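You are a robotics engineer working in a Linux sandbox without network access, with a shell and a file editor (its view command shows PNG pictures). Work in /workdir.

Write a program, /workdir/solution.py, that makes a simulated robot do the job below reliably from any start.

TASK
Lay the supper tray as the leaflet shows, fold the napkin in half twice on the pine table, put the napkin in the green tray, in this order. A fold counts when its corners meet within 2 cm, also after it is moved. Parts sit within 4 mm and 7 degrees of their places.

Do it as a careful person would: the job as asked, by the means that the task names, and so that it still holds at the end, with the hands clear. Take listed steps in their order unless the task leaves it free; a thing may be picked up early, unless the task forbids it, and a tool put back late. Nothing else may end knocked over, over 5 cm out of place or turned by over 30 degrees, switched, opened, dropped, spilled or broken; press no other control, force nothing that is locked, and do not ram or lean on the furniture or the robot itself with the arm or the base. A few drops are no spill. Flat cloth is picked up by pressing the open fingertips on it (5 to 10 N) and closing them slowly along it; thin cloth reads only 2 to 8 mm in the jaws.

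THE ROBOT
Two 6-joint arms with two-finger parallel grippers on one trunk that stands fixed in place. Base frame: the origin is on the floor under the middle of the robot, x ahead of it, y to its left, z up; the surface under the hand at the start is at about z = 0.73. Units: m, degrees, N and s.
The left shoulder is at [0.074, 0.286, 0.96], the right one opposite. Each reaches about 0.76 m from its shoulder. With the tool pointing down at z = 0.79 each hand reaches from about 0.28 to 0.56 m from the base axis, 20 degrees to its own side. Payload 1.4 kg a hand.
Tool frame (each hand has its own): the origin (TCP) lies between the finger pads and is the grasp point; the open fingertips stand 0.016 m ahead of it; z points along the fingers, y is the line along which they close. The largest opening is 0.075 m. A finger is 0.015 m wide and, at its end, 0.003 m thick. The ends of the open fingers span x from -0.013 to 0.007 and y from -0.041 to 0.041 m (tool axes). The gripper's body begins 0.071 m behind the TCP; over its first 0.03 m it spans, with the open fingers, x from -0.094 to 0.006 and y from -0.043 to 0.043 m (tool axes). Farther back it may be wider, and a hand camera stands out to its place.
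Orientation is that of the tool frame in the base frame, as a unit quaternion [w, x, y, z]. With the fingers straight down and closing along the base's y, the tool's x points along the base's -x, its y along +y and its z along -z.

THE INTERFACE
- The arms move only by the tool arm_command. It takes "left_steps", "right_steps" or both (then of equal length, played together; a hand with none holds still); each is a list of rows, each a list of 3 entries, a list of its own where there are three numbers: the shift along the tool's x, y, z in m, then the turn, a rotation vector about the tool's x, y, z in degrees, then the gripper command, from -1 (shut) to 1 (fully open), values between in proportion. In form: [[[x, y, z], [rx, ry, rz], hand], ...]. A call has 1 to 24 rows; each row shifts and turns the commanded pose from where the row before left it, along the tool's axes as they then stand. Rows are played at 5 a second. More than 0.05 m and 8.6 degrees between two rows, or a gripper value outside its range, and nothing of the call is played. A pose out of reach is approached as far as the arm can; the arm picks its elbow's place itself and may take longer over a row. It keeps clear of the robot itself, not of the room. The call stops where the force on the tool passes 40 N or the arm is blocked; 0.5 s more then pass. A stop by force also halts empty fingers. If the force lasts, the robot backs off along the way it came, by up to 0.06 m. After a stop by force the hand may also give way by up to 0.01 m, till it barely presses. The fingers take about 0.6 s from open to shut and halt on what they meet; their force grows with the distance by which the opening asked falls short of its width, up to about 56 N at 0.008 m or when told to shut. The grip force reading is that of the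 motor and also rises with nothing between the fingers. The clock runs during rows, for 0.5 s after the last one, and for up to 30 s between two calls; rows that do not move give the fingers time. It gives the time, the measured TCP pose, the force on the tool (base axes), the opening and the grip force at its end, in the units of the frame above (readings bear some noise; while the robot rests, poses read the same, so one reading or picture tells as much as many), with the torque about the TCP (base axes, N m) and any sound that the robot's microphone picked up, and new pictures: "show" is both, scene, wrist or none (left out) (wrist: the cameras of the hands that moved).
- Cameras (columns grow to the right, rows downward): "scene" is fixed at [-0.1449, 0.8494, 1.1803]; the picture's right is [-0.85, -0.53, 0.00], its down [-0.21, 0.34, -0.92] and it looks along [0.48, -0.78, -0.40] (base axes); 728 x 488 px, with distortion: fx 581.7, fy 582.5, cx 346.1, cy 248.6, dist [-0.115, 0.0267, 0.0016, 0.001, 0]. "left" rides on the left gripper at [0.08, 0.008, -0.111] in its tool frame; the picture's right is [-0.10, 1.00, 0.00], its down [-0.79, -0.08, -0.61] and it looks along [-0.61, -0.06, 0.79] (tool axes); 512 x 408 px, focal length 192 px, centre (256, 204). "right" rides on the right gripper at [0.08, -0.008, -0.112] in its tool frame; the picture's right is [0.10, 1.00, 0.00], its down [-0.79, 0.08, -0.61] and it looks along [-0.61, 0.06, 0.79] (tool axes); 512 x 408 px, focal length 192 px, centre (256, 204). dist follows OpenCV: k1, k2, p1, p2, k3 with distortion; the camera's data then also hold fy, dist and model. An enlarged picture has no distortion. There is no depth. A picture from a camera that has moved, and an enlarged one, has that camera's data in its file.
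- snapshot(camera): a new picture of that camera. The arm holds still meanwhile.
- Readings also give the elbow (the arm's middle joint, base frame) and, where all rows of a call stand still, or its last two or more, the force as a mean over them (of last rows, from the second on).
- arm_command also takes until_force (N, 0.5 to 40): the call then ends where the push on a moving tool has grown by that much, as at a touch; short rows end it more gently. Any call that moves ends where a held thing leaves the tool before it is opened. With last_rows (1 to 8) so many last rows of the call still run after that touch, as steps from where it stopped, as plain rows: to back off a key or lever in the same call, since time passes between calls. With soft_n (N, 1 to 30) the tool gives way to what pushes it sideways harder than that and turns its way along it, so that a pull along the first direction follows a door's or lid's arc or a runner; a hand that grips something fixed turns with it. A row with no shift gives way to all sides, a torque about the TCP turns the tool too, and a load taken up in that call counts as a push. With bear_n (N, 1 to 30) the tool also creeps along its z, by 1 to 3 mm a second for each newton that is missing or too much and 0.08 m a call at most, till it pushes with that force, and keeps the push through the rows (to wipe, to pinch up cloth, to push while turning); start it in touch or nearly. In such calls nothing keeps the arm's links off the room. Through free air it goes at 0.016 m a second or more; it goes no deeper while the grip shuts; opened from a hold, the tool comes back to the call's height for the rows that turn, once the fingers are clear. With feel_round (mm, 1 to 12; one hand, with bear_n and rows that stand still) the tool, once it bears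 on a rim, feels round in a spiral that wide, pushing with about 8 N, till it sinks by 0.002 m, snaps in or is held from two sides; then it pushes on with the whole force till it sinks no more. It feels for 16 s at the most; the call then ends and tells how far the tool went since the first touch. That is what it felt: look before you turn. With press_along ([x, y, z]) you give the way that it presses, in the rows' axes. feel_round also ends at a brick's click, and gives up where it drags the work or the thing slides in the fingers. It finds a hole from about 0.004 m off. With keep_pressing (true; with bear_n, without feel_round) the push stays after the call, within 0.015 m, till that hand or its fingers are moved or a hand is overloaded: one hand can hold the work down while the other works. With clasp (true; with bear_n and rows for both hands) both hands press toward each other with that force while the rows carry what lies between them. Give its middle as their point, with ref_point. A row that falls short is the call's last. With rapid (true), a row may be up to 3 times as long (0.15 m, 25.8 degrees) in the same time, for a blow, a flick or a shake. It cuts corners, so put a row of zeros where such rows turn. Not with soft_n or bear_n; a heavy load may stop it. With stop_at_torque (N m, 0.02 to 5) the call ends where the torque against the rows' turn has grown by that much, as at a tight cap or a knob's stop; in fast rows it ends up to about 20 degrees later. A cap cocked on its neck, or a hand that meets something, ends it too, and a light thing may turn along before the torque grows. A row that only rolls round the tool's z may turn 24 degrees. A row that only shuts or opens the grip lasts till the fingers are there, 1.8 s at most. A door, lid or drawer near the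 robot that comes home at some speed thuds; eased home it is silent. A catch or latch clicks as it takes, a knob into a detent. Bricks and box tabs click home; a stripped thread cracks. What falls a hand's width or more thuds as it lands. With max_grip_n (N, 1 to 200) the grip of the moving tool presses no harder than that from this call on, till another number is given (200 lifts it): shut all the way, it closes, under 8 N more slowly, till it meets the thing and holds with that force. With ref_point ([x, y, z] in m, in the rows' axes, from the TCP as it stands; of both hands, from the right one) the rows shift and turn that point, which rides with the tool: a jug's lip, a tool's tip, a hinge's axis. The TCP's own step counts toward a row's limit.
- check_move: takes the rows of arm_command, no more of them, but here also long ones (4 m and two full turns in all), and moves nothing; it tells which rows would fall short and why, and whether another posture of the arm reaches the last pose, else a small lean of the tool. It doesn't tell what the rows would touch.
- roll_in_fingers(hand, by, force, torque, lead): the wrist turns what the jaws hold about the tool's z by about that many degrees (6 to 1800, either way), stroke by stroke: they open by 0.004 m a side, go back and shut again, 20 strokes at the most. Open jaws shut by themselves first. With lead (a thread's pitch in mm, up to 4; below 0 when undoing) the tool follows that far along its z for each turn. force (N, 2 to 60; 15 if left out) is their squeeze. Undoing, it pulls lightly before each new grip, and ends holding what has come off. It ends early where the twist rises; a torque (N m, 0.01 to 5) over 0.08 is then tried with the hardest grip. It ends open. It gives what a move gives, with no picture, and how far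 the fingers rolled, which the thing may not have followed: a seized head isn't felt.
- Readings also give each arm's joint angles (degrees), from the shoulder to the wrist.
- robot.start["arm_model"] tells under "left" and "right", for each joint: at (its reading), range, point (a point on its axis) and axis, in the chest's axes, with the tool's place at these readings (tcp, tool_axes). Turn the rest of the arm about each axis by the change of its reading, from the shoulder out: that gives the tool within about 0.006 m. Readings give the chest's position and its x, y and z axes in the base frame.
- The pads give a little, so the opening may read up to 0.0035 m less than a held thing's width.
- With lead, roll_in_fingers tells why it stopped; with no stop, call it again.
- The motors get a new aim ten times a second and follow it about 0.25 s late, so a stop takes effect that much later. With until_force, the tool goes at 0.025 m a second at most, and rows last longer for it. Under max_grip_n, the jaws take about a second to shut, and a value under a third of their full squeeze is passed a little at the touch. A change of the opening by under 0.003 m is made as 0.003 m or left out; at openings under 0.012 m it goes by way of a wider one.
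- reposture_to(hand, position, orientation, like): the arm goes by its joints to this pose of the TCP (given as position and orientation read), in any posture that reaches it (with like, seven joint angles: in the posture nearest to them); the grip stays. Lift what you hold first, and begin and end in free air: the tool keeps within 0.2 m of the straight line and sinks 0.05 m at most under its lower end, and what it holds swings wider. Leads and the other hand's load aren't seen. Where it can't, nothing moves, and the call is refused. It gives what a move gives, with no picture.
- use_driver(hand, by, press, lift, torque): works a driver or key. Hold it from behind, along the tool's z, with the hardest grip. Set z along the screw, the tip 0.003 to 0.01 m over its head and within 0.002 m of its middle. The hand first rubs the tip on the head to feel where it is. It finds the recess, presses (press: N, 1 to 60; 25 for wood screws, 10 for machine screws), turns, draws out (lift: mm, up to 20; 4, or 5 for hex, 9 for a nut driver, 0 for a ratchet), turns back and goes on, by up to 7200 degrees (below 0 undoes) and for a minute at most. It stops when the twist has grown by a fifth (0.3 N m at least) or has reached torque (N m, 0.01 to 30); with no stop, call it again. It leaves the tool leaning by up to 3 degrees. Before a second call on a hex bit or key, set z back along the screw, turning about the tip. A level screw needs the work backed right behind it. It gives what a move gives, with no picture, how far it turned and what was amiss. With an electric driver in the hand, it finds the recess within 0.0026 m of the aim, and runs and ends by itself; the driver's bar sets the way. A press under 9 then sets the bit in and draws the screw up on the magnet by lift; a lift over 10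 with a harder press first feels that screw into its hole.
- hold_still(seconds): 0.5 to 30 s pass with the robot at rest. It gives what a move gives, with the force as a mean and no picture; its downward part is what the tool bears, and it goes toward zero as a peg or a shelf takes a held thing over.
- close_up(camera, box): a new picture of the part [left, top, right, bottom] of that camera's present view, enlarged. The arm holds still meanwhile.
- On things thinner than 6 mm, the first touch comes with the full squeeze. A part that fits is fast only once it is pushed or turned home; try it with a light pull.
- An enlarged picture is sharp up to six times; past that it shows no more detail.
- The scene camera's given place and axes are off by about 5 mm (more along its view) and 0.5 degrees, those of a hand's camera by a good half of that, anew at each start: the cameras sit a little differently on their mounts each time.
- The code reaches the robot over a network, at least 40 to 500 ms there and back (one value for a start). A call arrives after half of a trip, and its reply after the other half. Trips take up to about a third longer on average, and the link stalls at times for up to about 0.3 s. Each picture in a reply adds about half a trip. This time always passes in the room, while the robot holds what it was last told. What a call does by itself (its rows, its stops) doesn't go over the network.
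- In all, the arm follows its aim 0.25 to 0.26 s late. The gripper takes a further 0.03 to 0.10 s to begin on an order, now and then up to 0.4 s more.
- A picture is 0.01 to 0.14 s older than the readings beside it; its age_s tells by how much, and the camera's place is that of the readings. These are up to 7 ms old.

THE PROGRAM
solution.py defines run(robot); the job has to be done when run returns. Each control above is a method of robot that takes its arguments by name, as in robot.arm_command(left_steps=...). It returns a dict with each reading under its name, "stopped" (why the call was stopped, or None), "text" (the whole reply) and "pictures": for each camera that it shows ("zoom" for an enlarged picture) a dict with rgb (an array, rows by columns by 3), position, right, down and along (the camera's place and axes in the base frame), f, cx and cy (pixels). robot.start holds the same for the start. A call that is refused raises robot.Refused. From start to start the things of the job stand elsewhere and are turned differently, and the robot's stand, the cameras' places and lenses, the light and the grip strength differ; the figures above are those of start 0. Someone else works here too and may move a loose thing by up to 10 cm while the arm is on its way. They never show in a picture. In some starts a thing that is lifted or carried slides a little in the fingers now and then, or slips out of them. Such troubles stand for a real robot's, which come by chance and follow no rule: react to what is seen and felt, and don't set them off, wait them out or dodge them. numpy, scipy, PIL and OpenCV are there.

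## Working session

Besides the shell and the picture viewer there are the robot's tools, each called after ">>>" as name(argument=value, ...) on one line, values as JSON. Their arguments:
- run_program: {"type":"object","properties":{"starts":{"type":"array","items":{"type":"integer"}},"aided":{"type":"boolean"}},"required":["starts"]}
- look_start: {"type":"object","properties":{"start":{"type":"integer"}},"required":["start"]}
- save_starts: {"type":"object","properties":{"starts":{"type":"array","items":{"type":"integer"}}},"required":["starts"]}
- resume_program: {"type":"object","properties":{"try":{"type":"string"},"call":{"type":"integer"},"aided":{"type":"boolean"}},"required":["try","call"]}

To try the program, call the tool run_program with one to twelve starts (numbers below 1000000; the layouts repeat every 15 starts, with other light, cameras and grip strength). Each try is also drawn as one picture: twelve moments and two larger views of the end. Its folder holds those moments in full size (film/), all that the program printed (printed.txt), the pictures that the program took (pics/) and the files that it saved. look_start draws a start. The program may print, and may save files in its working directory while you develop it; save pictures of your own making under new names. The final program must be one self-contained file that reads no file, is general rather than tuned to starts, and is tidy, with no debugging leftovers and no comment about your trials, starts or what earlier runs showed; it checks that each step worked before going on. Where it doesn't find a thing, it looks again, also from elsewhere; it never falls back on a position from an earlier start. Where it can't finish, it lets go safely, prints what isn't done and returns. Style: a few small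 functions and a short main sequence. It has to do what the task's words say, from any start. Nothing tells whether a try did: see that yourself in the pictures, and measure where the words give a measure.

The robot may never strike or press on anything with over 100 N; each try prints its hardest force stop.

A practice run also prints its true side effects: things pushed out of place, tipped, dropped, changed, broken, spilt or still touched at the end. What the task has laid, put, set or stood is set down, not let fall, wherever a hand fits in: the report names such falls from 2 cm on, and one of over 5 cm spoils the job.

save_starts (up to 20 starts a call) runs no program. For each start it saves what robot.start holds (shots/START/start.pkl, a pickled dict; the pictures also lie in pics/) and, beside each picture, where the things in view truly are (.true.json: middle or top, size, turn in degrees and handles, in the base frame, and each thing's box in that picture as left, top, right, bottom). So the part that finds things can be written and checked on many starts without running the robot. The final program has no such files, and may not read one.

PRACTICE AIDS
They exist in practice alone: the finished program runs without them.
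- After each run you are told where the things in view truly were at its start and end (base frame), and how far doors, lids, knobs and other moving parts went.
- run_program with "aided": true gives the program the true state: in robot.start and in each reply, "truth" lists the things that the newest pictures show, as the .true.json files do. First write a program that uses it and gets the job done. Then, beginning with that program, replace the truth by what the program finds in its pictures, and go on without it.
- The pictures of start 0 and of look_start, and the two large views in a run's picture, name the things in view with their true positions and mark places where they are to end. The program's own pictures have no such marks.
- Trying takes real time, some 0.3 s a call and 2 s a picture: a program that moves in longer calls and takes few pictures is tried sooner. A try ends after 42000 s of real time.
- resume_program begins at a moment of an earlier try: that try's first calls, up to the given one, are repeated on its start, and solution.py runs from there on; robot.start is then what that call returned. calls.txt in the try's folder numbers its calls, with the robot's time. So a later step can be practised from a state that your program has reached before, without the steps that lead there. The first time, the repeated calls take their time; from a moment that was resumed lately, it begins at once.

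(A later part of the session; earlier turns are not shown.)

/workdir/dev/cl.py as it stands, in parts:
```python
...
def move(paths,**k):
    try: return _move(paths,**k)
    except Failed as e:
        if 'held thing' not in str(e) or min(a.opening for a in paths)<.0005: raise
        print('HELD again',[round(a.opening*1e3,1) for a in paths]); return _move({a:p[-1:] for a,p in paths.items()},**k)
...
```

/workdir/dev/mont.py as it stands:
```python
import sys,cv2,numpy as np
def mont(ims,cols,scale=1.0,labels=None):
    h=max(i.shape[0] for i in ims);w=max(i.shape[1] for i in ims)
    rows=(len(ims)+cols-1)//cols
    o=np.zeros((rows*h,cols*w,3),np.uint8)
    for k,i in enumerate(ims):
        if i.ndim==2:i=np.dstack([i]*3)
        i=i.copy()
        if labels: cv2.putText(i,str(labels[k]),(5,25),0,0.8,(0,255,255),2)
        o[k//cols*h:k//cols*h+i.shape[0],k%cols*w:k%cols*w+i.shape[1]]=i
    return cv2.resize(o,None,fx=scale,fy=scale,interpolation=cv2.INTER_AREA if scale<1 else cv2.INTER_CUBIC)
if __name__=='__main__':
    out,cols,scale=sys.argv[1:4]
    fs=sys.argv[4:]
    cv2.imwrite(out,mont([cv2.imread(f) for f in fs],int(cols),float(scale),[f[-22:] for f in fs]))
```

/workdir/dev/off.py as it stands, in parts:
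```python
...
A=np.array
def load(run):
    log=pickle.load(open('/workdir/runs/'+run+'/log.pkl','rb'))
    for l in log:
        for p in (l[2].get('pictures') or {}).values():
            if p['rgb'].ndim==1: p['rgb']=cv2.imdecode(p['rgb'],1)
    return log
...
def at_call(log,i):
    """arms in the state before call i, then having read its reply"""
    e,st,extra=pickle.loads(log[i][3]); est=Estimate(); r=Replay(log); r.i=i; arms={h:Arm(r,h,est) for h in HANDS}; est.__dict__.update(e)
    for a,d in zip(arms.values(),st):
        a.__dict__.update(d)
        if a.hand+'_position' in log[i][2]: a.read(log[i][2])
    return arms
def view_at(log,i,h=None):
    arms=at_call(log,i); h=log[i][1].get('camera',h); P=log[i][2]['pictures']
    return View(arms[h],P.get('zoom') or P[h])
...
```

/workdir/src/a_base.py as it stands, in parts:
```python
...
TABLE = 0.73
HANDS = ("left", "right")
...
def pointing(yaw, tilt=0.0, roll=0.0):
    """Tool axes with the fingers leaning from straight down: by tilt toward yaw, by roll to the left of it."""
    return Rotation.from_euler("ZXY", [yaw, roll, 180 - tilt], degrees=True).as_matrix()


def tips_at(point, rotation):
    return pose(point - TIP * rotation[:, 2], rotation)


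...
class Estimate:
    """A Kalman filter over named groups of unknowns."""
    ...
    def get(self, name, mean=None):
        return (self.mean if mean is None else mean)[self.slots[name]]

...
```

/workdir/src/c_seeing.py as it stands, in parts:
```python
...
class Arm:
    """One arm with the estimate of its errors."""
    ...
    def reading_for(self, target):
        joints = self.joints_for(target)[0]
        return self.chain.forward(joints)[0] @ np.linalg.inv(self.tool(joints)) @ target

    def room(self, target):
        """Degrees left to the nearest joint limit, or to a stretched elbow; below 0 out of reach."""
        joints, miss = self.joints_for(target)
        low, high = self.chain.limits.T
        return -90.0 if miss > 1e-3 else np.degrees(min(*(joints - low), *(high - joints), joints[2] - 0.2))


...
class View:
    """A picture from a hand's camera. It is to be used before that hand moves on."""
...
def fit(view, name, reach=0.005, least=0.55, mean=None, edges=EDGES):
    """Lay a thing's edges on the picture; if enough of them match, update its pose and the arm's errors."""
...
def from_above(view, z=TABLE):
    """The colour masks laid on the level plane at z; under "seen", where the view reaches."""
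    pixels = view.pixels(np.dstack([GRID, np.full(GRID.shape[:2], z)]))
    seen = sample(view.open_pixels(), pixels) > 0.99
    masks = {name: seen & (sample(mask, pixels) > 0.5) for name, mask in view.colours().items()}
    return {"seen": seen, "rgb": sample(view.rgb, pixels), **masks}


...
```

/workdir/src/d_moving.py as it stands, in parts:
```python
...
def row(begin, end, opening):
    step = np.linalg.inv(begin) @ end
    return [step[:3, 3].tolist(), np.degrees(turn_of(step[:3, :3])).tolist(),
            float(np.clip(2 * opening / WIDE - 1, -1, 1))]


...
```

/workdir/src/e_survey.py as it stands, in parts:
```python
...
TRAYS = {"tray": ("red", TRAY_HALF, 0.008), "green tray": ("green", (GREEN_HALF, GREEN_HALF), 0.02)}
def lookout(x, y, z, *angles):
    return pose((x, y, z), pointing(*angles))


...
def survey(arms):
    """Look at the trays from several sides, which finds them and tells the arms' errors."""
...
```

View /workdir/dev/m1.jpg

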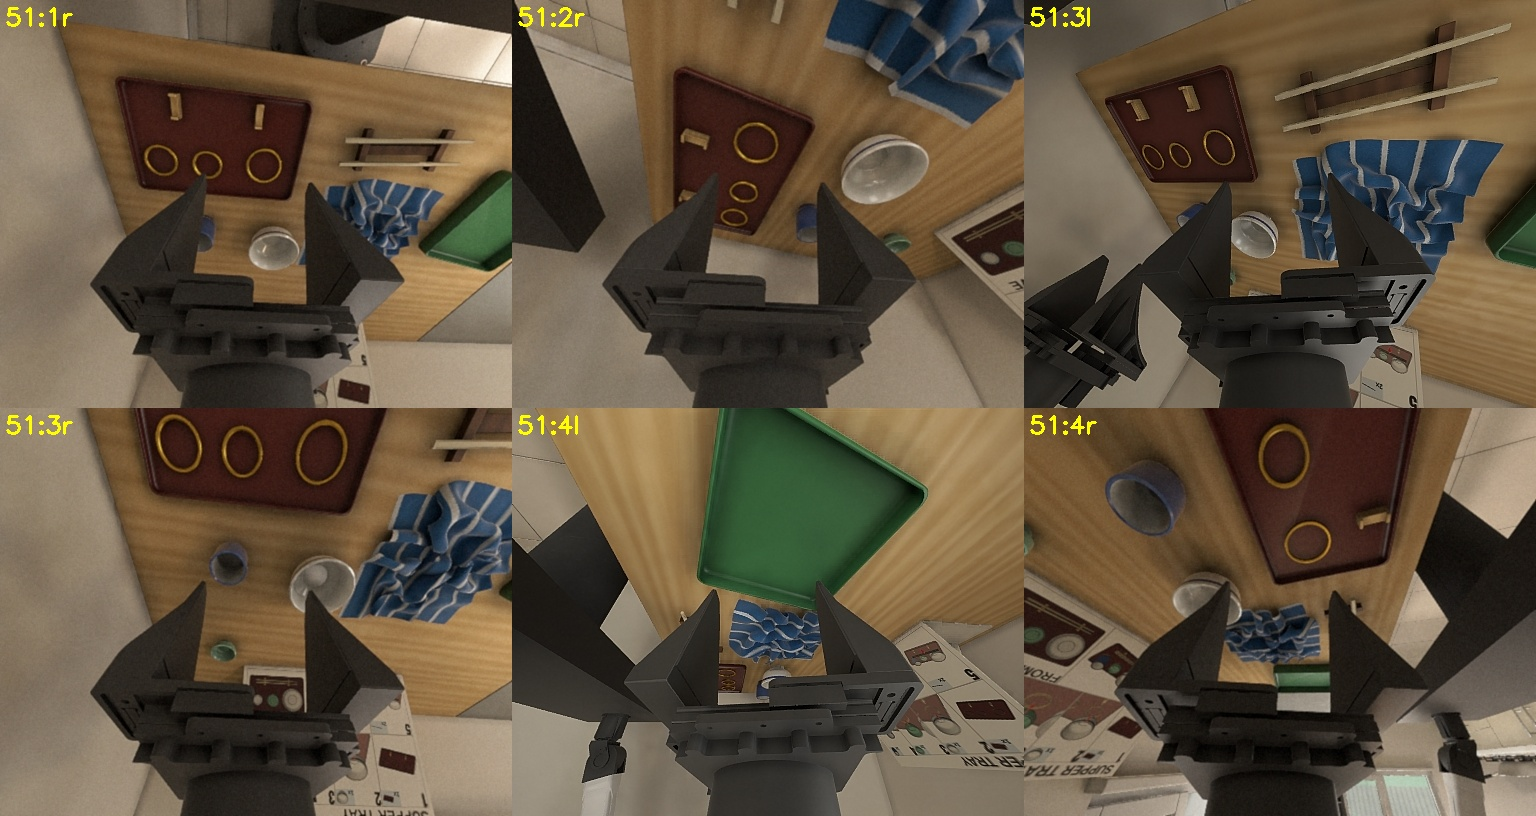

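```bash
cd /workdir/dev
cat > t24.py <<'E'
from off import *
log=load('027_start40'); arms=at_call(log,5)
for a in arms.values():
    a.estimate.mean[:]=0
for h,ys,yaw in(('left',(.04,.07,.1,.14,.18),-90),('right',(-.1,-.14,-.18,-.22,-.26),90)):
    a=arms[h]
    for y in ys:
        o=[]
        for t in(-20,-10,0,10,20,30,40,50):
            xs=[x for x in np.arange(.45,.7,.005) if min(a.room(tips_at(A([x,y,TABLE+z]),pointing(yaw,t))) for z in(0,.04))>8]
            o.append('%d:%.3f'%(t,max(xs) if xs else 0))
        print(h,y,*o)
a=arms['right']
for t in(0,10,20,30,40):
    print('tilt',t,[ (x,max([z for z in np.arange(.8,1.2,.01) if a.room(lookout(x,-.1,z,10,t))>8],default=0).__round__(2)) for x in(.3,.36,.42,.48)])
E
python3 t24.py; grep -n "^tilt" ../runs/027_*/out.txt | cut -c1-80
```

```text
left 0.04 -20:0.000 -10:0.455 0:0.495 10:0.520 20:0.545 30:0.565 40:0.580 50:0.595
left 0.07 -20:0.000 -10:0.480 0:0.510 10:0.535 20:0.555 30:0.575 40:0.585 50:0.595
left 0.1 -20:0.465 -10:0.500 0:0.530 10:0.550 20:0.565 30:0.580 40:0.590 50:0.600
left 0.14 -20:0.495 -10:0.525 0:0.550 10:0.565 20:0.575 30:0.585 40:0.595 50:0.595
left 0.18 -20:0.525 -10:0.545 0:0.560 10:0.575 20:0.585 30:0.590 40:0.595 50:0.595
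right -0.1 -20:0.465 -10:0.500 0:0.530 10:0.550 20:0.565 30:0.580 40:0.590 50:0.600
right -0.14 -20:0.495 -10:0.525 0:0.550 10:0.565 20:0.575 30:0.585 40:0.595 50:0.600
right -0.18 -20:0.525 -10:0.545 0:0.560 10:0.575 20:0.585 30:0.590 40:0.595 50:0.595
right -0.22 -20:0.545 -10:0.560 0:0.575 10:0.580 20:0.590 30:0.590 40:0.590 50:0.585
right -0.26 -20:0.560 -10:0.575 0:0.580 10:0.585 20:0.590 30:0.585 40:0.580 50:0.570
tilt 0 [(0.3, np.float64(0.98)), (0.36, np.float64(0.96)), (0.42, np.float64(0.92)), (0.48, np.float64(0.85))]
tilt 10 [(0.3, np.float64(1.03)), (0.36, np.float64(1.01)), (0.42, np.float64(0.99)), (0.48, np.float64(0.94))]
tilt 20 [(0.3, np.float64(1.07)), (0.36, np.float64(1.06)), (0.42, np.float64(1.05)), (0.48, np.float64(1.01))]
tilt 30 [(0.3, np.float64(1.11)), (0.36, np.float64(1.11)), (0.42, np.float64(1.1)), (0.48, np.float64(1.07))]
tilt 40 [(0.3, np.float64(1.15)), (0.36, np.float64(1.16)), (0.42, np.float64(1.16)), (0.48, np.float64(1.13))]
../runs/027_start30/out.txt:331:tilt [5, 10]
../runs/027_start30/out.txt:356:tilt 20
../runs/027_start31/out.txt:238:tilt [5, 5]
../runs/027_start31/out.txt:261:tilt 20
../runs/027_start35/out.txt:450:tilt [25, 50]
../runs/027_start35/out.txt:476:tilt 30
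../runs/027_start37/out.txt:259:tilt [5, 5]
../runs/027_start38/out.txt:223:tilt [5, 5]
../runs/027_start39/out.txt:291:tilt [15, 10]
../runs/027_start42/out.txt:308:tilt [5, 5]
../runs/027_start42/out.txt:334:tilt 20
../runs/027_start43/out.txt:237:tilt [5, 5]
../runs/027_start44/out.txt:291:tilt [5, 5]
../runs/027_start44/out.txt:314:tilt 20
```

```bash
cd /workdir/dev && cat > e18.py <<'E'
def main(r):
    est=Estimate(); arms=[Arm(r,h,est) for h in HANDS]; r.arms=arms; left,right=arms
    survey(arms)
    x,y=est.get('tray')[:2]; y+=.31
    rep=move({left:[lookout(x+.02,y+.15,1.02,-15,20)],right:[lookout(x+.02,y-.15,1.02,15,20)]},show='wrist')
    for a in arms:
        v=View(a,rep['pictures'][a.hand])
        for n in TRAYS: fit(v,n,.012)
    for sep in(.12,.15,.18,.2,.22,.24):
      for yw in (0,20):
        P={a:tips_at(A([.5,y+s*sep/2,TABLE+.01]),pointing(-s*yw,20)) for a,s in((left,1),(right,-1))}
        print('SEP',sep,yw,r.check_move(**{a.hand+'_steps':[row(a.aim,a.reading_for(p),.012)] for a,p in P.items()})['text'][:200].replace('\n',' '))
    rep=move({left:[lookout(x+.03,y+.25,1.0,-40,25)],right:[lookout(x+.03,y-.25,1.0,40,25)]},show='wrist')
    for a in arms:
        v=View(a,rep['pictures'][a.hand])
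        for n in TRAYS: fit(v,n,.012)
    r.snapshot(camera='left')
E
python3 build.py e18.py
```

```text
1085 lines
```

>>> run_program(starts=[91,92,93,94,96,98,99,100,102,103], aided=true)

```text
start 91: the program ran to its end; ended at 28 s after 19 calls; force stops 0; side effects: none; picture: runs/028_start91/film.png
truly, at the start (base frame, m): rice bowl middle [0.477, -0.196, 0.757], turned 130.0 degrees; relish dish middle [0.606, -0.365, 0.743], turned -120.0 degrees; tea cup middle [0.466, -0.363, 0.759], turned 29.0 degrees; long chopstick middle [0.221, 0.05, 0.747], turned 74.0 degrees; long chopstick middle [0.257, 0.04, 0.747], turned 74.0 degrees; napkin middle [0.42, 0.042, 0.734], its own corners [[0.575, -0.134, 0.731], [0.593, 0.187, 0.731], [0.283, 0.211, 0.759], [0.253, -0.107, 0.731]], 100% lying open; pine table top [0.548, -0.01, 0.73], turned 90.0 degrees; basket top [0.294, 0.297, 0.735], turned -102.0 degrees; chopstick stand middle [0.239, 0.045, 0.736], turned -106.0 degrees; supper tray middle [0.283, -0.285, 0.742], turned -90.0 degrees; green tray middle [0.294, 0.297, 0.745], turned -102.0 degrees
truly, at the end (base frame, m): rice bowl middle [0.477, -0.196, 0.757], turned 130.0 degrees; relish dish middle [0.606, -0.365, 0.743], turned -120.0 degrees; tea cup middle [0.466, -0.363, 0.759], turned 29.0 degrees; long chopstick middle [0.221, 0.05, 0.747], turned 74.0 degrees; long chopstick middle [0.257, 0.04, 0.747], turned 74.0 degrees; napkin middle [0.42, 0.042, 0.734], its own corners [[0.575, -0.134, 0.731], [0.593, 0.187, 0.731], [0.283, 0.211, 0.759], [0.253, -0.107, 0.731]], 100% lying open; pine table top [0.548, -0.01, 0.73], turned 90.0 degrees; basket top [0.294, 0.297, 0.735], turned -102.0 degrees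; green tray middle [0.294, 0.297, 0.745], turned -102.0 degrees; supper tray middle [0.283, -0.285, 0.742], turned -90.0 degrees; chopstick stand middle [0.239, 0.045, 0.736], turned -106.0 degrees

start 92: the program ran to its end; ended at 24 s after 19 calls; force stops 0; side effects: none; picture: runs/028_start92/film.png
truly, at the start (base frame, m): rice bowl middle [0.527, -0.211, 0.757], turned 98.0 degrees; relish dish middle [0.48, -0.416, 0.743], turned 88.0 degrees; tea cup middle [0.563, -0.382, 0.759], turned 96.0 degrees; long chopstick middle [0.27, -0.046, 0.747], turned 100.0 degrees; long chopstick middle [0.308, -0.04, 0.747], turned 100.0 degrees; napkin middle [0.457, 0.002, 0.736], its own corners [[0.628, -0.159, 0.731], [0.611, 0.164, 0.732], [0.297, 0.149, 0.75], [0.314, -0.163, 0.755]], 98% lying open; pine table top [0.598, -0.06, 0.73], turned 90.0 degrees; basket top [0.368, 0.228, 0.735], turned -87.0 degrees; chopstick stand middle [0.289, -0.043, 0.736], turned -80.0 degrees; supper tray middle [0.333, -0.335, 0.742], turned -90.0 degrees; green tray middle [0.368, 0.228, 0.745], turned -87.0 degrees
truly, at the end (base frame, m): rice bowl middle [0.527, -0.211, 0.757], turned 98.0 degrees; relish dish middle [0.48, -0.416, 0.743], turned 88.0 degrees; tea cup middle [0.563, -0.382, 0.759], turned 96.0 degrees; long chopstick middle [0.27, -0.046, 0.747], turned 100.0 degrees; long chopstick middle [0.308, -0.04, 0.747], turned 100.0 degrees; napkin middle [0.457, 0.002, 0.736], its own corners [[0.628, -0.159, 0.731], [0.611, 0.164, 0.732], [0.297, 0.149, 0.75], [0.314, -0.163, 0.755]], 98% lying open; pine table top [0.598, -0.06, 0.73], turned 90.0 degrees; basket top [0.368, 0.228, 0.735], turned -87.0 degrees; green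 tray middle [0.368, 0.228, 0.745], turned -87.0 degrees; supper tray middle [0.333, -0.335, 0.742], turned -90.0 degrees; chopstick stand middle [0.289, -0.043, 0.736], turned -80.0 degrees

start 93: the program ran to its end; ended at 26 s after 19 calls; force stops 0; side effects: none; picture: runs/028_start93/film.png
truly, at the start (base frame, m): rice bowl middle [0.502, -0.192, 0.757], turned 67.0 degrees; relish dish middle [0.44, -0.312, 0.743], turned 60.0 degrees; tea cup middle [0.56, -0.415, 0.759], turned -74.0 degrees; long chopstick middle [0.233, 0.084, 0.747], turned 101.0 degrees; long chopstick middle [0.271, 0.092, 0.747], turned 101.0 degrees; napkin middle [0.417, 0.042, 0.732], its own corners [[0.544, -0.157, 0.731], [0.61, 0.159, 0.731], [0.3, 0.223, 0.751], [0.233, -0.076, 0.731]], 100% lying open; pine table top [0.548, -0.01, 0.73], turned 90.0 degrees; basket top [0.363, 0.327, 0.735], turned -92.0 degrees; chopstick stand middle [0.252, 0.088, 0.736], turned -79.0 degrees; supper tray middle [0.283, -0.285, 0.742], turned -90.0 degrees; green tray middle [0.363, 0.327, 0.745], turned -92.0 degrees
truly, at the end (base frame, m): rice bowl middle [0.502, -0.192, 0.757], turned 67.0 degrees; relish dish middle [0.44, -0.312, 0.743], turned 60.0 degrees; tea cup middle [0.56, -0.415, 0.759], turned -74.0 degrees; long chopstick middle [0.233, 0.084, 0.747], turned 101.0 degrees; long chopstick middle [0.271, 0.092, 0.747], turned 101.0 degrees; napkin middle [0.417, 0.042, 0.732], its own corners [[0.544, -0.157, 0.731], [0.61, 0.159, 0.731], [0.3, 0.223, 0.751], [0.233, -0.076, 0.731]], 100% lying open; pine table top [0.548, -0.01, 0.73], turned 90.0 degrees; basket top [0.363, 0.327, 0.735], turned -92.0 degrees; green tray middle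 [0.363, 0.327, 0.745], turned -92.0 degrees; supper tray middle [0.283, -0.285, 0.742], turned -90.0 degrees; chopstick stand middle [0.252, 0.088, 0.736], turned -79.0 degrees

start 94: the program ran to its end; ended at 23 s after 19 calls; force stops 0; side effects: none; picture: runs/028_start94/film.png
truly, at the start (base frame, m): rice bowl middle [0.593, -0.245, 0.757], turned -170.0 degrees; relish dish middle [0.555, -0.375, 0.743], turned 107.0 degrees; tea cup middle [0.656, -0.368, 0.759], turned 129.0 degrees; long chopstick middle [0.318, -0.061, 0.747], turned 112.0 degrees; long chopstick middle [0.354, -0.047, 0.747], turned 112.0 degrees; napkin middle [0.572, -0.002, 0.731], its own corners [[0.726, -0.18, 0.731], [0.748, 0.142, 0.731], [0.426, 0.169, 0.735], [0.405, -0.153, 0.731]], 100% lying open; pine table top [0.648, -0.06, 0.73], turned 90.0 degrees; basket top [0.424, 0.273, 0.735], turned -80.0 degrees; supper tray middle [0.383, -0.335, 0.742], turned -90.0 degrees; chopstick stand middle [0.336, -0.054, 0.736], turned -68.0 degrees; green tray middle [0.424, 0.273, 0.745], turned -80.0 degrees
truly, at the end (base frame, m): rice bowl middle [0.593, -0.245, 0.757], turned -170.0 degrees; relish dish middle [0.555, -0.375, 0.743], turned 107.0 degrees; tea cup middle [0.656, -0.368, 0.759], turned 129.0 degrees; long chopstick middle [0.318, -0.061, 0.747], turned 112.0 degrees; long chopstick middle [0.354, -0.047, 0.747], turned 112.0 degrees; napkin middle [0.572, -0.002, 0.731], its own corners [[0.726, -0.18, 0.731], [0.748, 0.142, 0.731], [0.426, 0.169, 0.735], [0.405, -0.153, 0.731]], 100% lying open; pine table top [0.648, -0.06, 0.73], turned 90.0 degrees; basket top [0.424, 0.273, 0.735], turned -80.0 degrees; green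 tray middle [0.424, 0.273, 0.745], turned -80.0 degrees; supper tray middle [0.383, -0.335, 0.742], turned -90.0 degrees; chopstick stand middle [0.336, -0.054, 0.736], turned -68.0 degrees

start 96: the program ran to its end; ended at 26 s after 19 calls; force stops 0; side effects: none; picture: runs/028_start96/film.png
truly, at the start (base frame, m): rice bowl middle [0.517, -0.218, 0.757], turned -164.0 degrees; relish dish middle [0.717, -0.376, 0.743], turned 162.0 degrees; tea cup middle [0.495, -0.363, 0.759], turned 15.0 degrees; long chopstick middle [0.286, -0.032, 0.747], turned 96.0 degrees; long chopstick middle [0.324, -0.028, 0.747], turned 96.0 degrees; napkin middle [0.481, -0.026, 0.74], its own corners [[0.608, -0.142, 0.731], [0.602, 0.091, 0.731], [0.378, 0.108, 0.731], [0.386, -0.133, 0.731]], 55% lying open; pine table top [0.598, -0.06, 0.73], turned 90.0 degrees; basket top [0.439, 0.25, 0.735], turned -102.0 degrees; supper tray middle [0.333, -0.335, 0.742], turned -90.0 degrees; chopstick stand middle [0.305, -0.03, 0.736], turned -84.0 degrees; green tray middle [0.439, 0.25, 0.745], turned -102.0 degrees
truly, at the end (base frame, m): rice bowl middle [0.517, -0.218, 0.757], turned -164.0 degrees; relish dish middle [0.717, -0.376, 0.743], turned 162.0 degrees; tea cup middle [0.495, -0.363, 0.759], turned 15.0 degrees; long chopstick middle [0.286, -0.032, 0.747], turned 96.0 degrees; long chopstick middle [0.324, -0.028, 0.747], turned 96.0 degrees; napkin middle [0.481, -0.026, 0.74], its own corners [[0.608, -0.142, 0.731], [0.602, 0.091, 0.731], [0.378, 0.108, 0.731], [0.386, -0.133, 0.731]], 55% lying open; pine table top [0.598, -0.06, 0.73], turned 90.0 degrees; basket top [0.439, 0.25, 0.735], turned -102.0 degrees;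 green tray middle [0.439, 0.25, 0.745], turned -102.0 degrees; supper tray middle [0.333, -0.335, 0.742], turned -90.0 degrees; chopstick stand middle [0.305, -0.03, 0.736], turned -84.0 degrees

start 98: the program ran to its end; ended at 24 s after 19 calls; force stops 0; side effects: none; picture: runs/028_start98/film.png
truly, at the start (base frame, m): rice bowl middle [0.533, -0.195, 0.757], turned -135.0 degrees; relish dish middle [0.445, -0.322, 0.743], turned 145.0 degrees; tea cup middle [0.55, -0.338, 0.759], turned -26.0 degrees; long chopstick middle [0.235, 0.055, 0.747], turned 88.0 degrees; long chopstick middle [0.273, 0.053, 0.747], turned 88.0 degrees; napkin middle [0.487, 0.024, 0.731], its own corners [[0.653, -0.145, 0.731], [0.654, 0.178, 0.731], [0.331, 0.186, 0.731], [0.33, -0.137, 0.731]], 100% lying open; pine table top [0.548, -0.01, 0.73], turned 90.0 degrees; basket top [0.354, 0.319, 0.735], turned -100.0 degrees; supper tray middle [0.283, -0.285, 0.742], turned -90.0 degrees; chopstick stand middle [0.254, 0.054, 0.736], turned -92.0 degrees; green tray middle [0.354, 0.319, 0.745], turned -100.0 degrees; supper tray leaflet middle [0.761, -0.09, 0.863], turned -81.0 degrees
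truly, at the end (base frame, m): rice bowl middle [0.533, -0.195, 0.757], turned -135.0 degrees; relish dish middle [0.445, -0.322, 0.743], turned 145.0 degrees; tea cup middle [0.55, -0.338, 0.759], turned -26.0 degrees; long chopstick middle [0.235, 0.055, 0.747], turned 88.0 degrees; long chopstick middle [0.273, 0.053, 0.747], turned 88.0 degrees; napkin middle [0.487, 0.024, 0.731], its own corners [[0.653, -0.145, 0.731], [0.654, 0.178, 0.731], [0.331, 0.186, 0.731], [0.33, -0.137, 0.731]], 100% lying open; pine table top [0.548, -0.01, 0.73], turned 90.0 degrees; basket top [0.354, 0.319, 0.735], turned -100.0 degrees; green tray middle [0.354, 0.319, 0.745], turned -100.0 degrees; supper tray middle [0.283, -0.285, 0.742], turned -90.0 degrees; chopstick stand middle [0.254, 0.054, 0.736], turned -92.0 degrees

start 99: the program ran to its end; ended at 25 s after 19 calls; force stops 0; side effects: none; picture: runs/028_start99/film.png
truly, at the start (base frame, m): rice bowl middle [0.616, -0.17, 0.757], turned 131.0 degrees; relish dish middle [0.693, -0.307, 0.743], turned 80.0 degrees; tea cup middle [0.561, -0.358, 0.759], turned -165.0 degrees; long chopstick middle [0.319, 0.01, 0.747], turned 93.0 degrees; long chopstick middle [0.357, 0.012, 0.747], turned 93.0 degrees; napkin middle [0.54, 0.046, 0.732], its own corners [[0.688, -0.137, 0.731], [0.719, 0.184, 0.731], [0.404, 0.191, 0.768], [0.368, -0.093, 0.734]], 100% lying open; pine table top [0.648, -0.01, 0.73], turned 90.0 degrees; basket top [0.452, 0.296, 0.735], turned -90.0 degrees; chopstick stand middle [0.338, 0.011, 0.736], turned -87.0 degrees; supper tray middle [0.383, -0.285, 0.742], turned -90.0 degrees; green tray middle [0.452, 0.296, 0.745], turned -90.0 degrees
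truly, at the end (base frame, m): rice bowl middle [0.616, -0.17, 0.757], turned 131.0 degrees; relish dish middle [0.693, -0.307, 0.743], turned 80.0 degrees; tea cup middle [0.561, -0.358, 0.759], turned -165.0 degrees; long chopstick middle [0.319, 0.01, 0.747], turned 93.0 degrees; long chopstick middle [0.357, 0.012, 0.747], turned 93.0 degrees; napkin middle [0.54, 0.046, 0.732], its own corners [[0.688, -0.137, 0.731], [0.719, 0.184, 0.731], [0.404, 0.191, 0.768], [0.368, -0.093, 0.734]], 100% lying open; pine table top [0.648, -0.01, 0.73], turned 90.0 degrees; basket top [0.452, 0.296, 0.735], turned -90.0 degrees; green tray middle [0.452, 0.296, 0.745], turned -90.0 degrees; supper tray middle [0.383, -0.285, 0.742], turned -90.0 degrees; chopstick stand middle [0.338, 0.011, 0.736], turned -87.0 degrees

start 100: the program ran to its end; ended at 24 s after 19 calls; force stops 0; side effects: none; picture: runs/028_start100/film.png
truly, at the start (base frame, m): rice bowl middle [0.601, -0.277, 0.757], turned 127.0 degrees; relish dish middle [0.547, -0.458, 0.743], turned 118.0 degrees; tea cup middle [0.65, -0.457, 0.759], turned 7.0 degrees; long chopstick middle [0.338, -0.084, 0.747], turned 94.0 degrees; long chopstick middle [0.376, -0.081, 0.747], turned 94.0 degrees; napkin middle [0.521, -0.045, 0.735], its own corners [[0.669, -0.227, 0.731], [0.698, 0.095, 0.731], [0.385, 0.123, 0.751], [0.356, -0.188, 0.741]], 100% lying open; pine table top [0.648, -0.11, 0.73], turned 90.0 degrees; basket top [0.413, 0.197, 0.735], turned -92.0 degrees; supper tray middle [0.383, -0.385, 0.742], turned -90.0 degrees; chopstick stand middle [0.357, -0.082, 0.736], turned -86.0 degrees; green tray middle [0.413, 0.197, 0.745], turned -92.0 degrees
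truly, at the end (base frame, m): rice bowl middle [0.601, -0.277, 0.757], turned 127.0 degrees; relish dish middle [0.547, -0.458, 0.743], turned 118.0 degrees; tea cup middle [0.65, -0.457, 0.759], turned 7.0 degrees; long chopstick middle [0.338, -0.084, 0.747], turned 94.0 degrees; long chopstick middle [0.376, -0.081, 0.747], turned 94.0 degrees; napkin middle [0.521, -0.045, 0.735], its own corners [[0.669, -0.227, 0.731], [0.698, 0.095, 0.731], [0.385, 0.123, 0.751], [0.356, -0.188, 0.741]], 100% lying open; pine table top [0.648, -0.11, 0.73], turned 90.0 degrees; basket top [0.413, 0.197, 0.735], turned -92.0 degrees; green tray middle [0.413, 0.197, 0.745], turned -92.0 degrees; supper tray middle [0.383, -0.385, 0.742], turned -90.0 degrees; chopstick stand middle [0.357, -0.082, 0.736], turned -86.0 degrees

start 102: the program ran to its end; ended at 29 s after 19 calls; force stops 0; side effects: none; picture: runs/028_start102/film.png
truly, at the start (base frame, m): rice bowl middle [0.494, -0.279, 0.757], turned 98.0 degrees; relish dish middle [0.625, -0.339, 0.743], turned -23.0 degrees; tea cup middle [0.429, -0.463, 0.759], turned -127.0 degrees; long chopstick middle [0.204, -0.093, 0.747], turned 101.0 degrees; long chopstick middle [0.241, -0.086, 0.747], turned 101.0 degrees; napkin middle [0.46, -0.044, 0.733], its own corners [[0.608, -0.227, 0.731], [0.638, 0.094, 0.731], [0.33, 0.125, 0.761], [0.288, -0.188, 0.731]], 100% lying open; pine table top [0.548, -0.11, 0.73], turned 90.0 degrees; basket top [0.413, 0.203, 0.735], turned -70.0 degrees; chopstick stand middle [0.222, -0.09, 0.736], turned -79.0 degrees; supper tray middle [0.283, -0.385, 0.742], turned -90.0 degrees; green tray middle [0.413, 0.203, 0.745], turned -70.0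 degrees
truly, at the end (base frame, m): rice bowl middle [0.494, -0.279, 0.757], turned 98.0 degrees; relish dish middle [0.625, -0.339, 0.743], turned -23.0 degrees; tea cup middle [0.429, -0.463, 0.759], turned -127.0 degrees; long chopstick middle [0.204, -0.093, 0.747], turned 101.0 degrees; long chopstick middle [0.241, -0.086, 0.747], turned 101.0 degrees; napkin middle [0.46, -0.044, 0.733], its own corners [[0.608, -0.227, 0.731], [0.638, 0.094, 0.731], [0.33, 0.125, 0.761], [0.288, -0.188, 0.731]], 100% lying open; pine table top [0.548, -0.11, 0.73], turned 90.0 degrees; basket top [0.413, 0.203, 0.735], turned -70.0 degrees; supper tray middle [0.283, -0.385, 0.742], turned -90.0 degrees; green tray middle [0.413, 0.203, 0.745], turned -70.0 degrees; chopstick stand middle [0.222, -0.09, 0.736], turned -79.0 degrees

start 103: the program ran to its end; ended at 34 s after 19 calls; force stops 0; side effects: none; picture: runs/028_start103/film.png
truly, at the start (base frame, m): rice bowl middle [0.527, -0.175, 0.757], turned 95.0 degrees; relish dish middle [0.569, -0.304, 0.743], turned 71.0 degrees; tea cup middle [0.519, -0.417, 0.759], turned -30.0 degrees; long chopstick middle [0.225, 0.083, 0.747], turned 114.0 degrees; long chopstick middle [0.26, 0.098, 0.747], turned 114.0 degrees; napkin middle [0.453, 0.034, 0.731], its own corners [[0.646, -0.102, 0.731], [0.589, 0.216, 0.731], [0.271, 0.164, 0.731], [0.328, -0.147, 0.741]], 100% lying open; pine table top [0.548, -0.01, 0.73], turned 90.0 degrees; basket top [0.353, 0.321, 0.735], turned -91.0 degrees; chopstick stand middle [0.242, 0.091, 0.736], turned -66.0 degrees; supper tray middle [0.283, -0.285, 0.742], turned -90.0 degrees; green tray middle [0.353, 0.321, 0.745], turned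 -91.0 degrees
truly, at the end (base frame, m): rice bowl middle [0.527, -0.175, 0.757], turned 95.0 degrees; relish dish middle [0.569, -0.304, 0.743], turned 71.0 degrees; tea cup middle [0.519, -0.417, 0.759], turned -30.0 degrees; long chopstick middle [0.225, 0.083, 0.747], turned 114.0 degrees; long chopstick middle [0.26, 0.098, 0.747], turned 114.0 degrees; napkin middle [0.453, 0.034, 0.731], its own corners [[0.646, -0.102, 0.731], [0.589, 0.216, 0.731], [0.271, 0.164, 0.731], [0.328, -0.147, 0.741]], 100% lying open; pine table top [0.548, -0.01, 0.73], turned 90.0 degrees; basket top [0.353, 0.321, 0.735], turned -91.0 degrees; green tray middle [0.353, 0.321, 0.745], turned -91.0 degrees; supper tray middle [0.283, -0.285, 0.742], turned -90.0 degrees; chopstick stand middle [0.242, 0.091, 0.736], turned -66.0 degrees
```

```bash
cd /workdir/dev; grep "SEP" ../runs/028_start91/out.txt | cut -c1-200; cat > t25.py <<'E'
from off import *
VERB[0]=False
ims=[];lab=[]
for s in (91,92,93,94,96,98,99,100,102,103):
    log=load('028_start%d'%s)
    v=view_at(log,5,'right')
    ok=[fit(v,n,.012) for n in TRAYS]
    m=from_above(v); im=np.uint8(m['rgb'][...,::-1])*m['seen'][...,None]
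    ims.append(np.ascontiguousarray(im[::-1,::-1][:380,70:590])); lab.append('%d %s'%(s,[int(o) for o in ok]))
cv2.imwrite('m1.jpg',mont(ims,4,.8,lab))
E
python3 t25.py
```

```text
SEP 0.12 0 left hand would fall short: row 1 (row 1: the arm would meet the other arm; short by 0.045 m and 2.0 degrees; another posture of the arm reaches the last pose)
SEP 0.12 20 left hand would fall short: row 1 (row 1: the arm would meet the other arm; short by 0.018 m and 0.0 degrees; another posture of the arm reaches the last pose)
SEP 0.15 0 every row is in reach
SEP 0.15 20 every row is in reach
SEP 0.18 0 every row is in reach
SEP 0.18 20 every row is in reach
SEP 0.2 0 every row is in reach
SEP 0.2 20 every row is in reach
SEP 0.22 0 every row is in reach
SEP 0.22 20 every row is in reach
SEP 0.24 0 every row is in reach
SEP 0.24 20 every row is in reach
```

View /workdir/dev/m1.jpg

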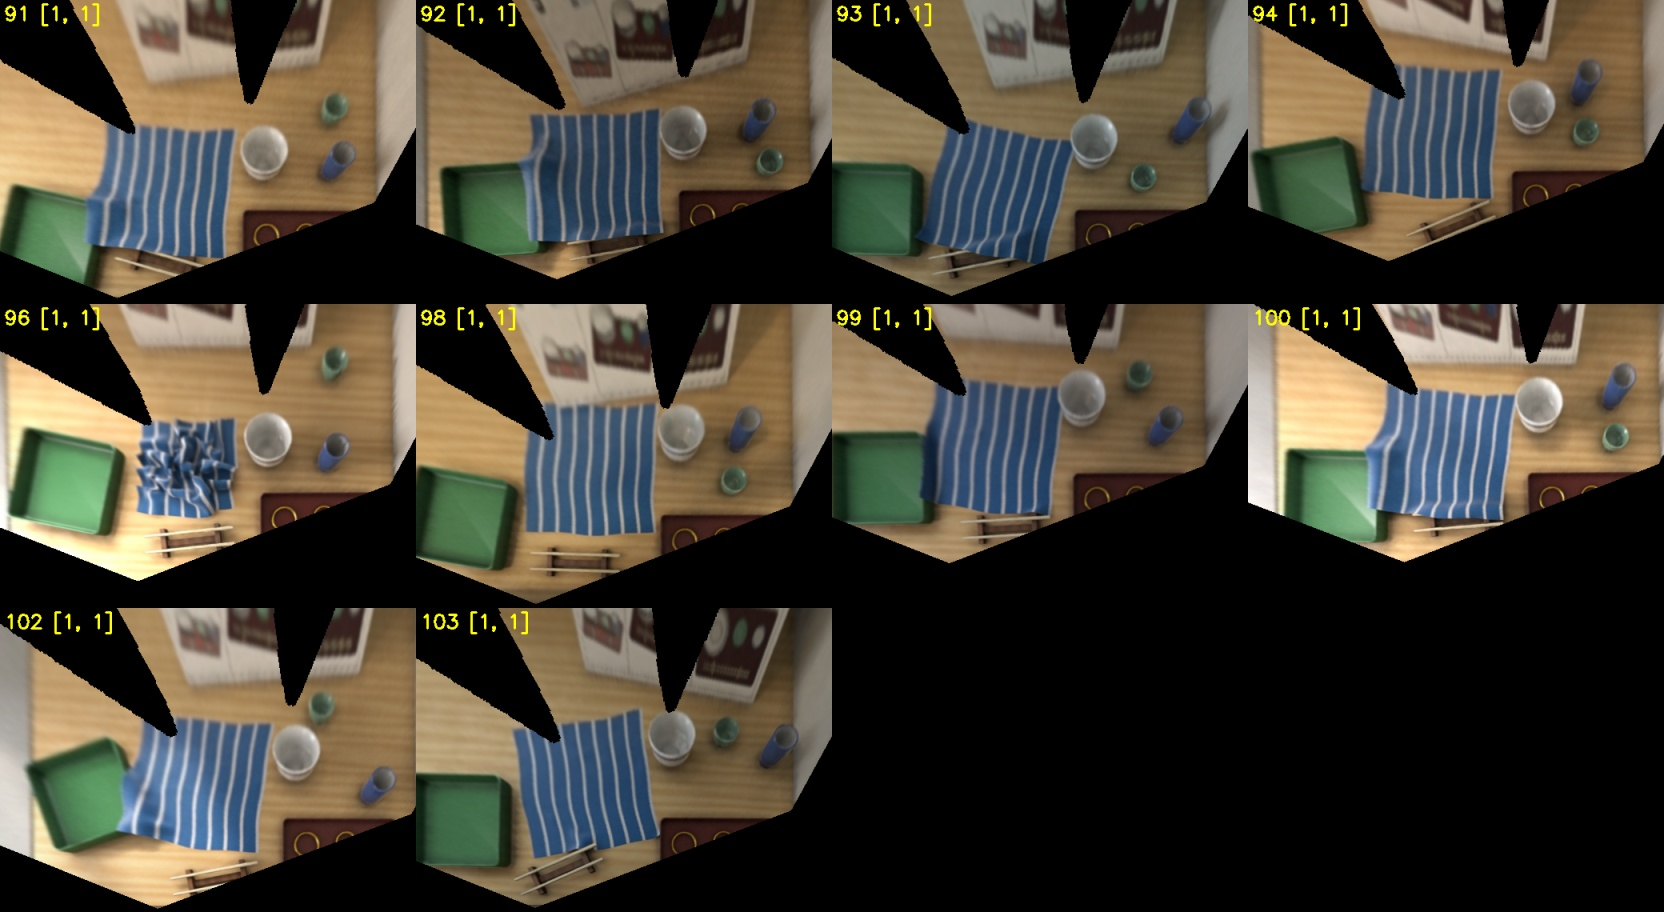

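```bash
cd /workdir/dev && cat > t25.py <<'E'
from off import *
VERB[0]=False
ims=[];lab=[]
COL={'wood':(60,160,220),'white':(255,255,255),'brown':(20,40,110),'red':(0,0,220),'green':(0,170,0),'blue':(255,80,0)}
for s in (91,92,93,94,96,98,99,100,102,103):
    log=load('028_start%d'%s)
    for h in (['left','right'] if s in(96,100) else ['left']):
        v=view_at(log,5,h)
        ok=[fit(v,n,.012) for n in TRAYS]
        m=from_above(v); im=np.uint8(m['rgb']*0+70)*m['seen'][...,None]
        for k,c in COL.items(): im[m[k]]=c
        ims.append(np.ascontiguousarray(im[::-1,::-1][:380,70:590])); lab.append('%d %s'%(s,[int(o) for o in ok]))
cv2.imwrite('m1.jpg',mont(ims,4,.7,lab))
E
python3 t25.py
```

```text
(no output)
```

View /workdir/dev/m1.jpg

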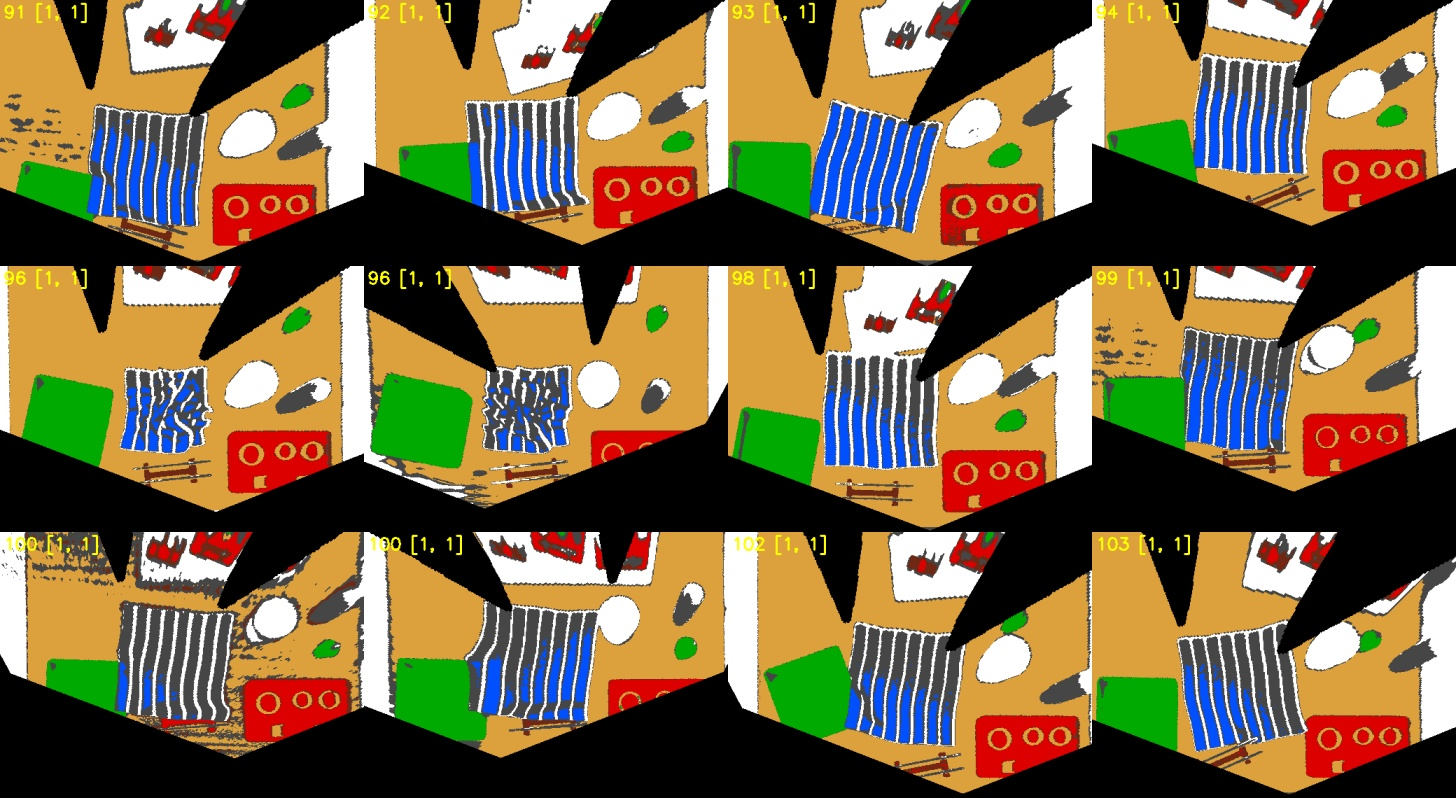

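```bash
cd /workdir/dev && cat > t26.py <<'E'
from off import *
seen={}
for d in sorted(glob.glob('/workdir/runs/0*_start*')): 
    if int(d.split('/')[-1][:3])>=6: seen[int(d.split('start')[1])]=d
out={}
for s,d in sorted(seen.items()):
    try: log=pickle.load(open(d+'/log.pkl','rb'))
    except Exception: continue
    if len(log)<5 or not log[1][2].get('pictures') or len(log[1][2]['pictures'])<2: continue
    o=[]
    for h in HANDS:
        T=[]
        for i in(1,2,3,4):
            im=cv2.imdecode(log[i][2]['pictures'][h]['rgb'],1); out[s,h,i]=im
            rgb=cv2.GaussianBlur(np.float32(im),(0,0),.7)
            r,g,b=np.moveaxis(np.log(rgb+6),-1,0); warm,tint=g-b,r-1.45*g+.45*b
            m=(rgb.max(axis=2)>35)&(rgb.max(axis=2)<250)&(abs(tint-.03)<.2)&(warm>.25)
            T.append((np.median(warm[m]),np.median(tint[m]),m.mean()))
        T=A(T); o.append('%s w %.2f-%.2f t %.3f..%.3f f %.2f'%(h[0],T[:,0].min(),T[:,0].max(),T[:,1].min(),T[:,1].max(),T[:,2].min()))
    print(s,*o)
E
python3 t26.py | awk '{printf "%s%s", $0, (NR%2? " | ":"\n")}'
```

```text
30 l w 0.34-0.36 t 0.008..0.022 f 0.24 r w 0.32-0.35 t 0.000..0.008 f 0.18 | 31 l w 0.34-0.42 t 0.040..0.058 f 0.19 r w 0.42-0.45 t 0.047..0.049 f 0.23
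32 l w 0.35-0.36 t 0.024..0.034 f 0.17 r w 0.36-0.38 t 0.013..0.020 f 0.17 | 33 l w 0.37-0.40 t 0.084..0.097 f 0.20 r w 0.37-0.39 t 0.069..0.079 f 0.22
34 l w 0.39-0.40 t 0.064..0.071 f 0.18 r w 0.45-0.47 t 0.090..0.100 f 0.19 | 35 l w 0.38-0.40 t 0.063..0.079 f 0.17 r w 0.40-0.44 t 0.082..0.085 f 0.17
37 l w 0.34-0.36 t 0.037..0.047 f 0.19 r w 0.35-0.36 t 0.060..0.066 f 0.15 | 38 l w 0.39-0.41 t 0.057..0.073 f 0.22 r w 0.40-0.42 t 0.065..0.069 f 0.18
39 l w 0.36-0.36 t 0.020..0.035 f 0.18 r w 0.36-0.40 t 0.053..0.059 f 0.18 | 40 l w 0.30-0.32 t 0.022..0.029 f 0.15 r w 0.34-0.36 t 0.038..0.041 f 0.14
41 l w 0.35-0.40 t 0.073..0.087 f 0.19 r w 0.31-0.37 t 0.047..0.058 f 0.22 | 42 l w 0.37-0.40 t -0.009..0.014 f 0.22 r w 0.46-0.49 t 0.063..0.071 f 0.23
43 l w 0.35-0.38 t 0.059..0.067 f 0.22 r w 0.40-0.42 t 0.070..0.072 f 0.18 | 44 l w 0.39-0.40 t 0.066..0.084 f 0.21 r w 0.37-0.38 t 0.066..0.071 f 0.19
45 l w 0.37-0.38 t 0.002..0.021 f 0.24 r w 0.36-0.39 t 0.020..0.027 f 0.18 | 46 l w 0.45-0.50 t 0.045..0.058 f 0.20 r w 0.41-0.43 t 0.024..0.033 f 0.22
49 l w 0.33-0.34 t 0.005..0.012 f 0.17 r w 0.34-0.37 t 0.016..0.024 f 0.18 | 50 l w 0.42-0.45 t 0.004..0.016 f 0.13 r w 0.42-0.48 t 0.046..0.056 f 0.17
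51 l w 0.41-0.42 t 0.020..0.042 f 0.25 r w 0.43-0.46 t 0.061..0.067 f 0.25 | 52 l w 0.39-0.40 t 0.027..0.047 f 0.20 r w 0.37-0.40 t 0.015..0.023 f 0.17
54 l w 0.37-0.38 t 0.046..0.061 f 0.18 r w 0.35-0.37 t 0.057..0.064 f 0.17 | 56 l w 0.35-0.38 t 0.030..0.047 f 0.19 r w 0.38-0.41 t 0.045..0.051 f 0.23
57 l w 0.34-0.35 t 0.008..0.016 f 0.22 r w 0.34-0.36 t 0.013..0.015 f 0.19 | 58 l w 0.38-0.41 t 0.057..0.076 f 0.22 r w 0.38-0.40 t 0.070..0.076 f 0.18
60 l w 0.45-0.48 t 0.032..0.059 f 0.25 r w 0.42-0.45 t 0.032..0.039 f 0.18 | 67 l w 0.40-0.41 t 0.007..0.026 f 0.19 r w 0.45-0.49 t 0.075..0.082 f 0.19
91 l w 0.32-0.36 t 0.026..0.035 f 0.19 r w 0.40-0.43 t 0.047..0.050 f 0.23 | 92 l w 0.42-0.44 t 0.038..0.051 f 0.24 r w 0.40-0.41 t 0.044..0.051 f 0.18
93 l w 0.37-0.38 t -0.036..-0.028 f 0.20 r w 0.34-0.35 t -0.006..-0.005 f 0.21 | 94 l w 0.39-0.40 t 0.025..0.037 f 0.17 r w 0.39-0.41 t 0.056..0.064 f 0.18
96 l w 0.38-0.39 t 0.029..0.042 f 0.21 r w 0.37-0.39 t 0.054..0.057 f 0.23 | 98 l w 0.43-0.45 t 0.012..0.023 f 0.24 r w 0.42-0.43 t 0.032..0.038 f 0.18
99 l w 0.32-0.32 t 0.037..0.052 f 0.16 r w 0.32-0.35 t 0.056..0.060 f 0.17 | 100 l w 0.40-0.42 t 0.113..0.125 f 0.13 r w 0.35-0.37 t 0.053..0.057 f 0.14
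102 l w 0.35-0.37 t 0.044..0.055 f 0.22 r w 0.36-0.38 t 0.042..0.047 f 0.20 | 103 l w 0.37-0.38 t 0.050..0.066 f 0.23 r w 0.34-0.37 t 0.017..0.024 f 0.18
```

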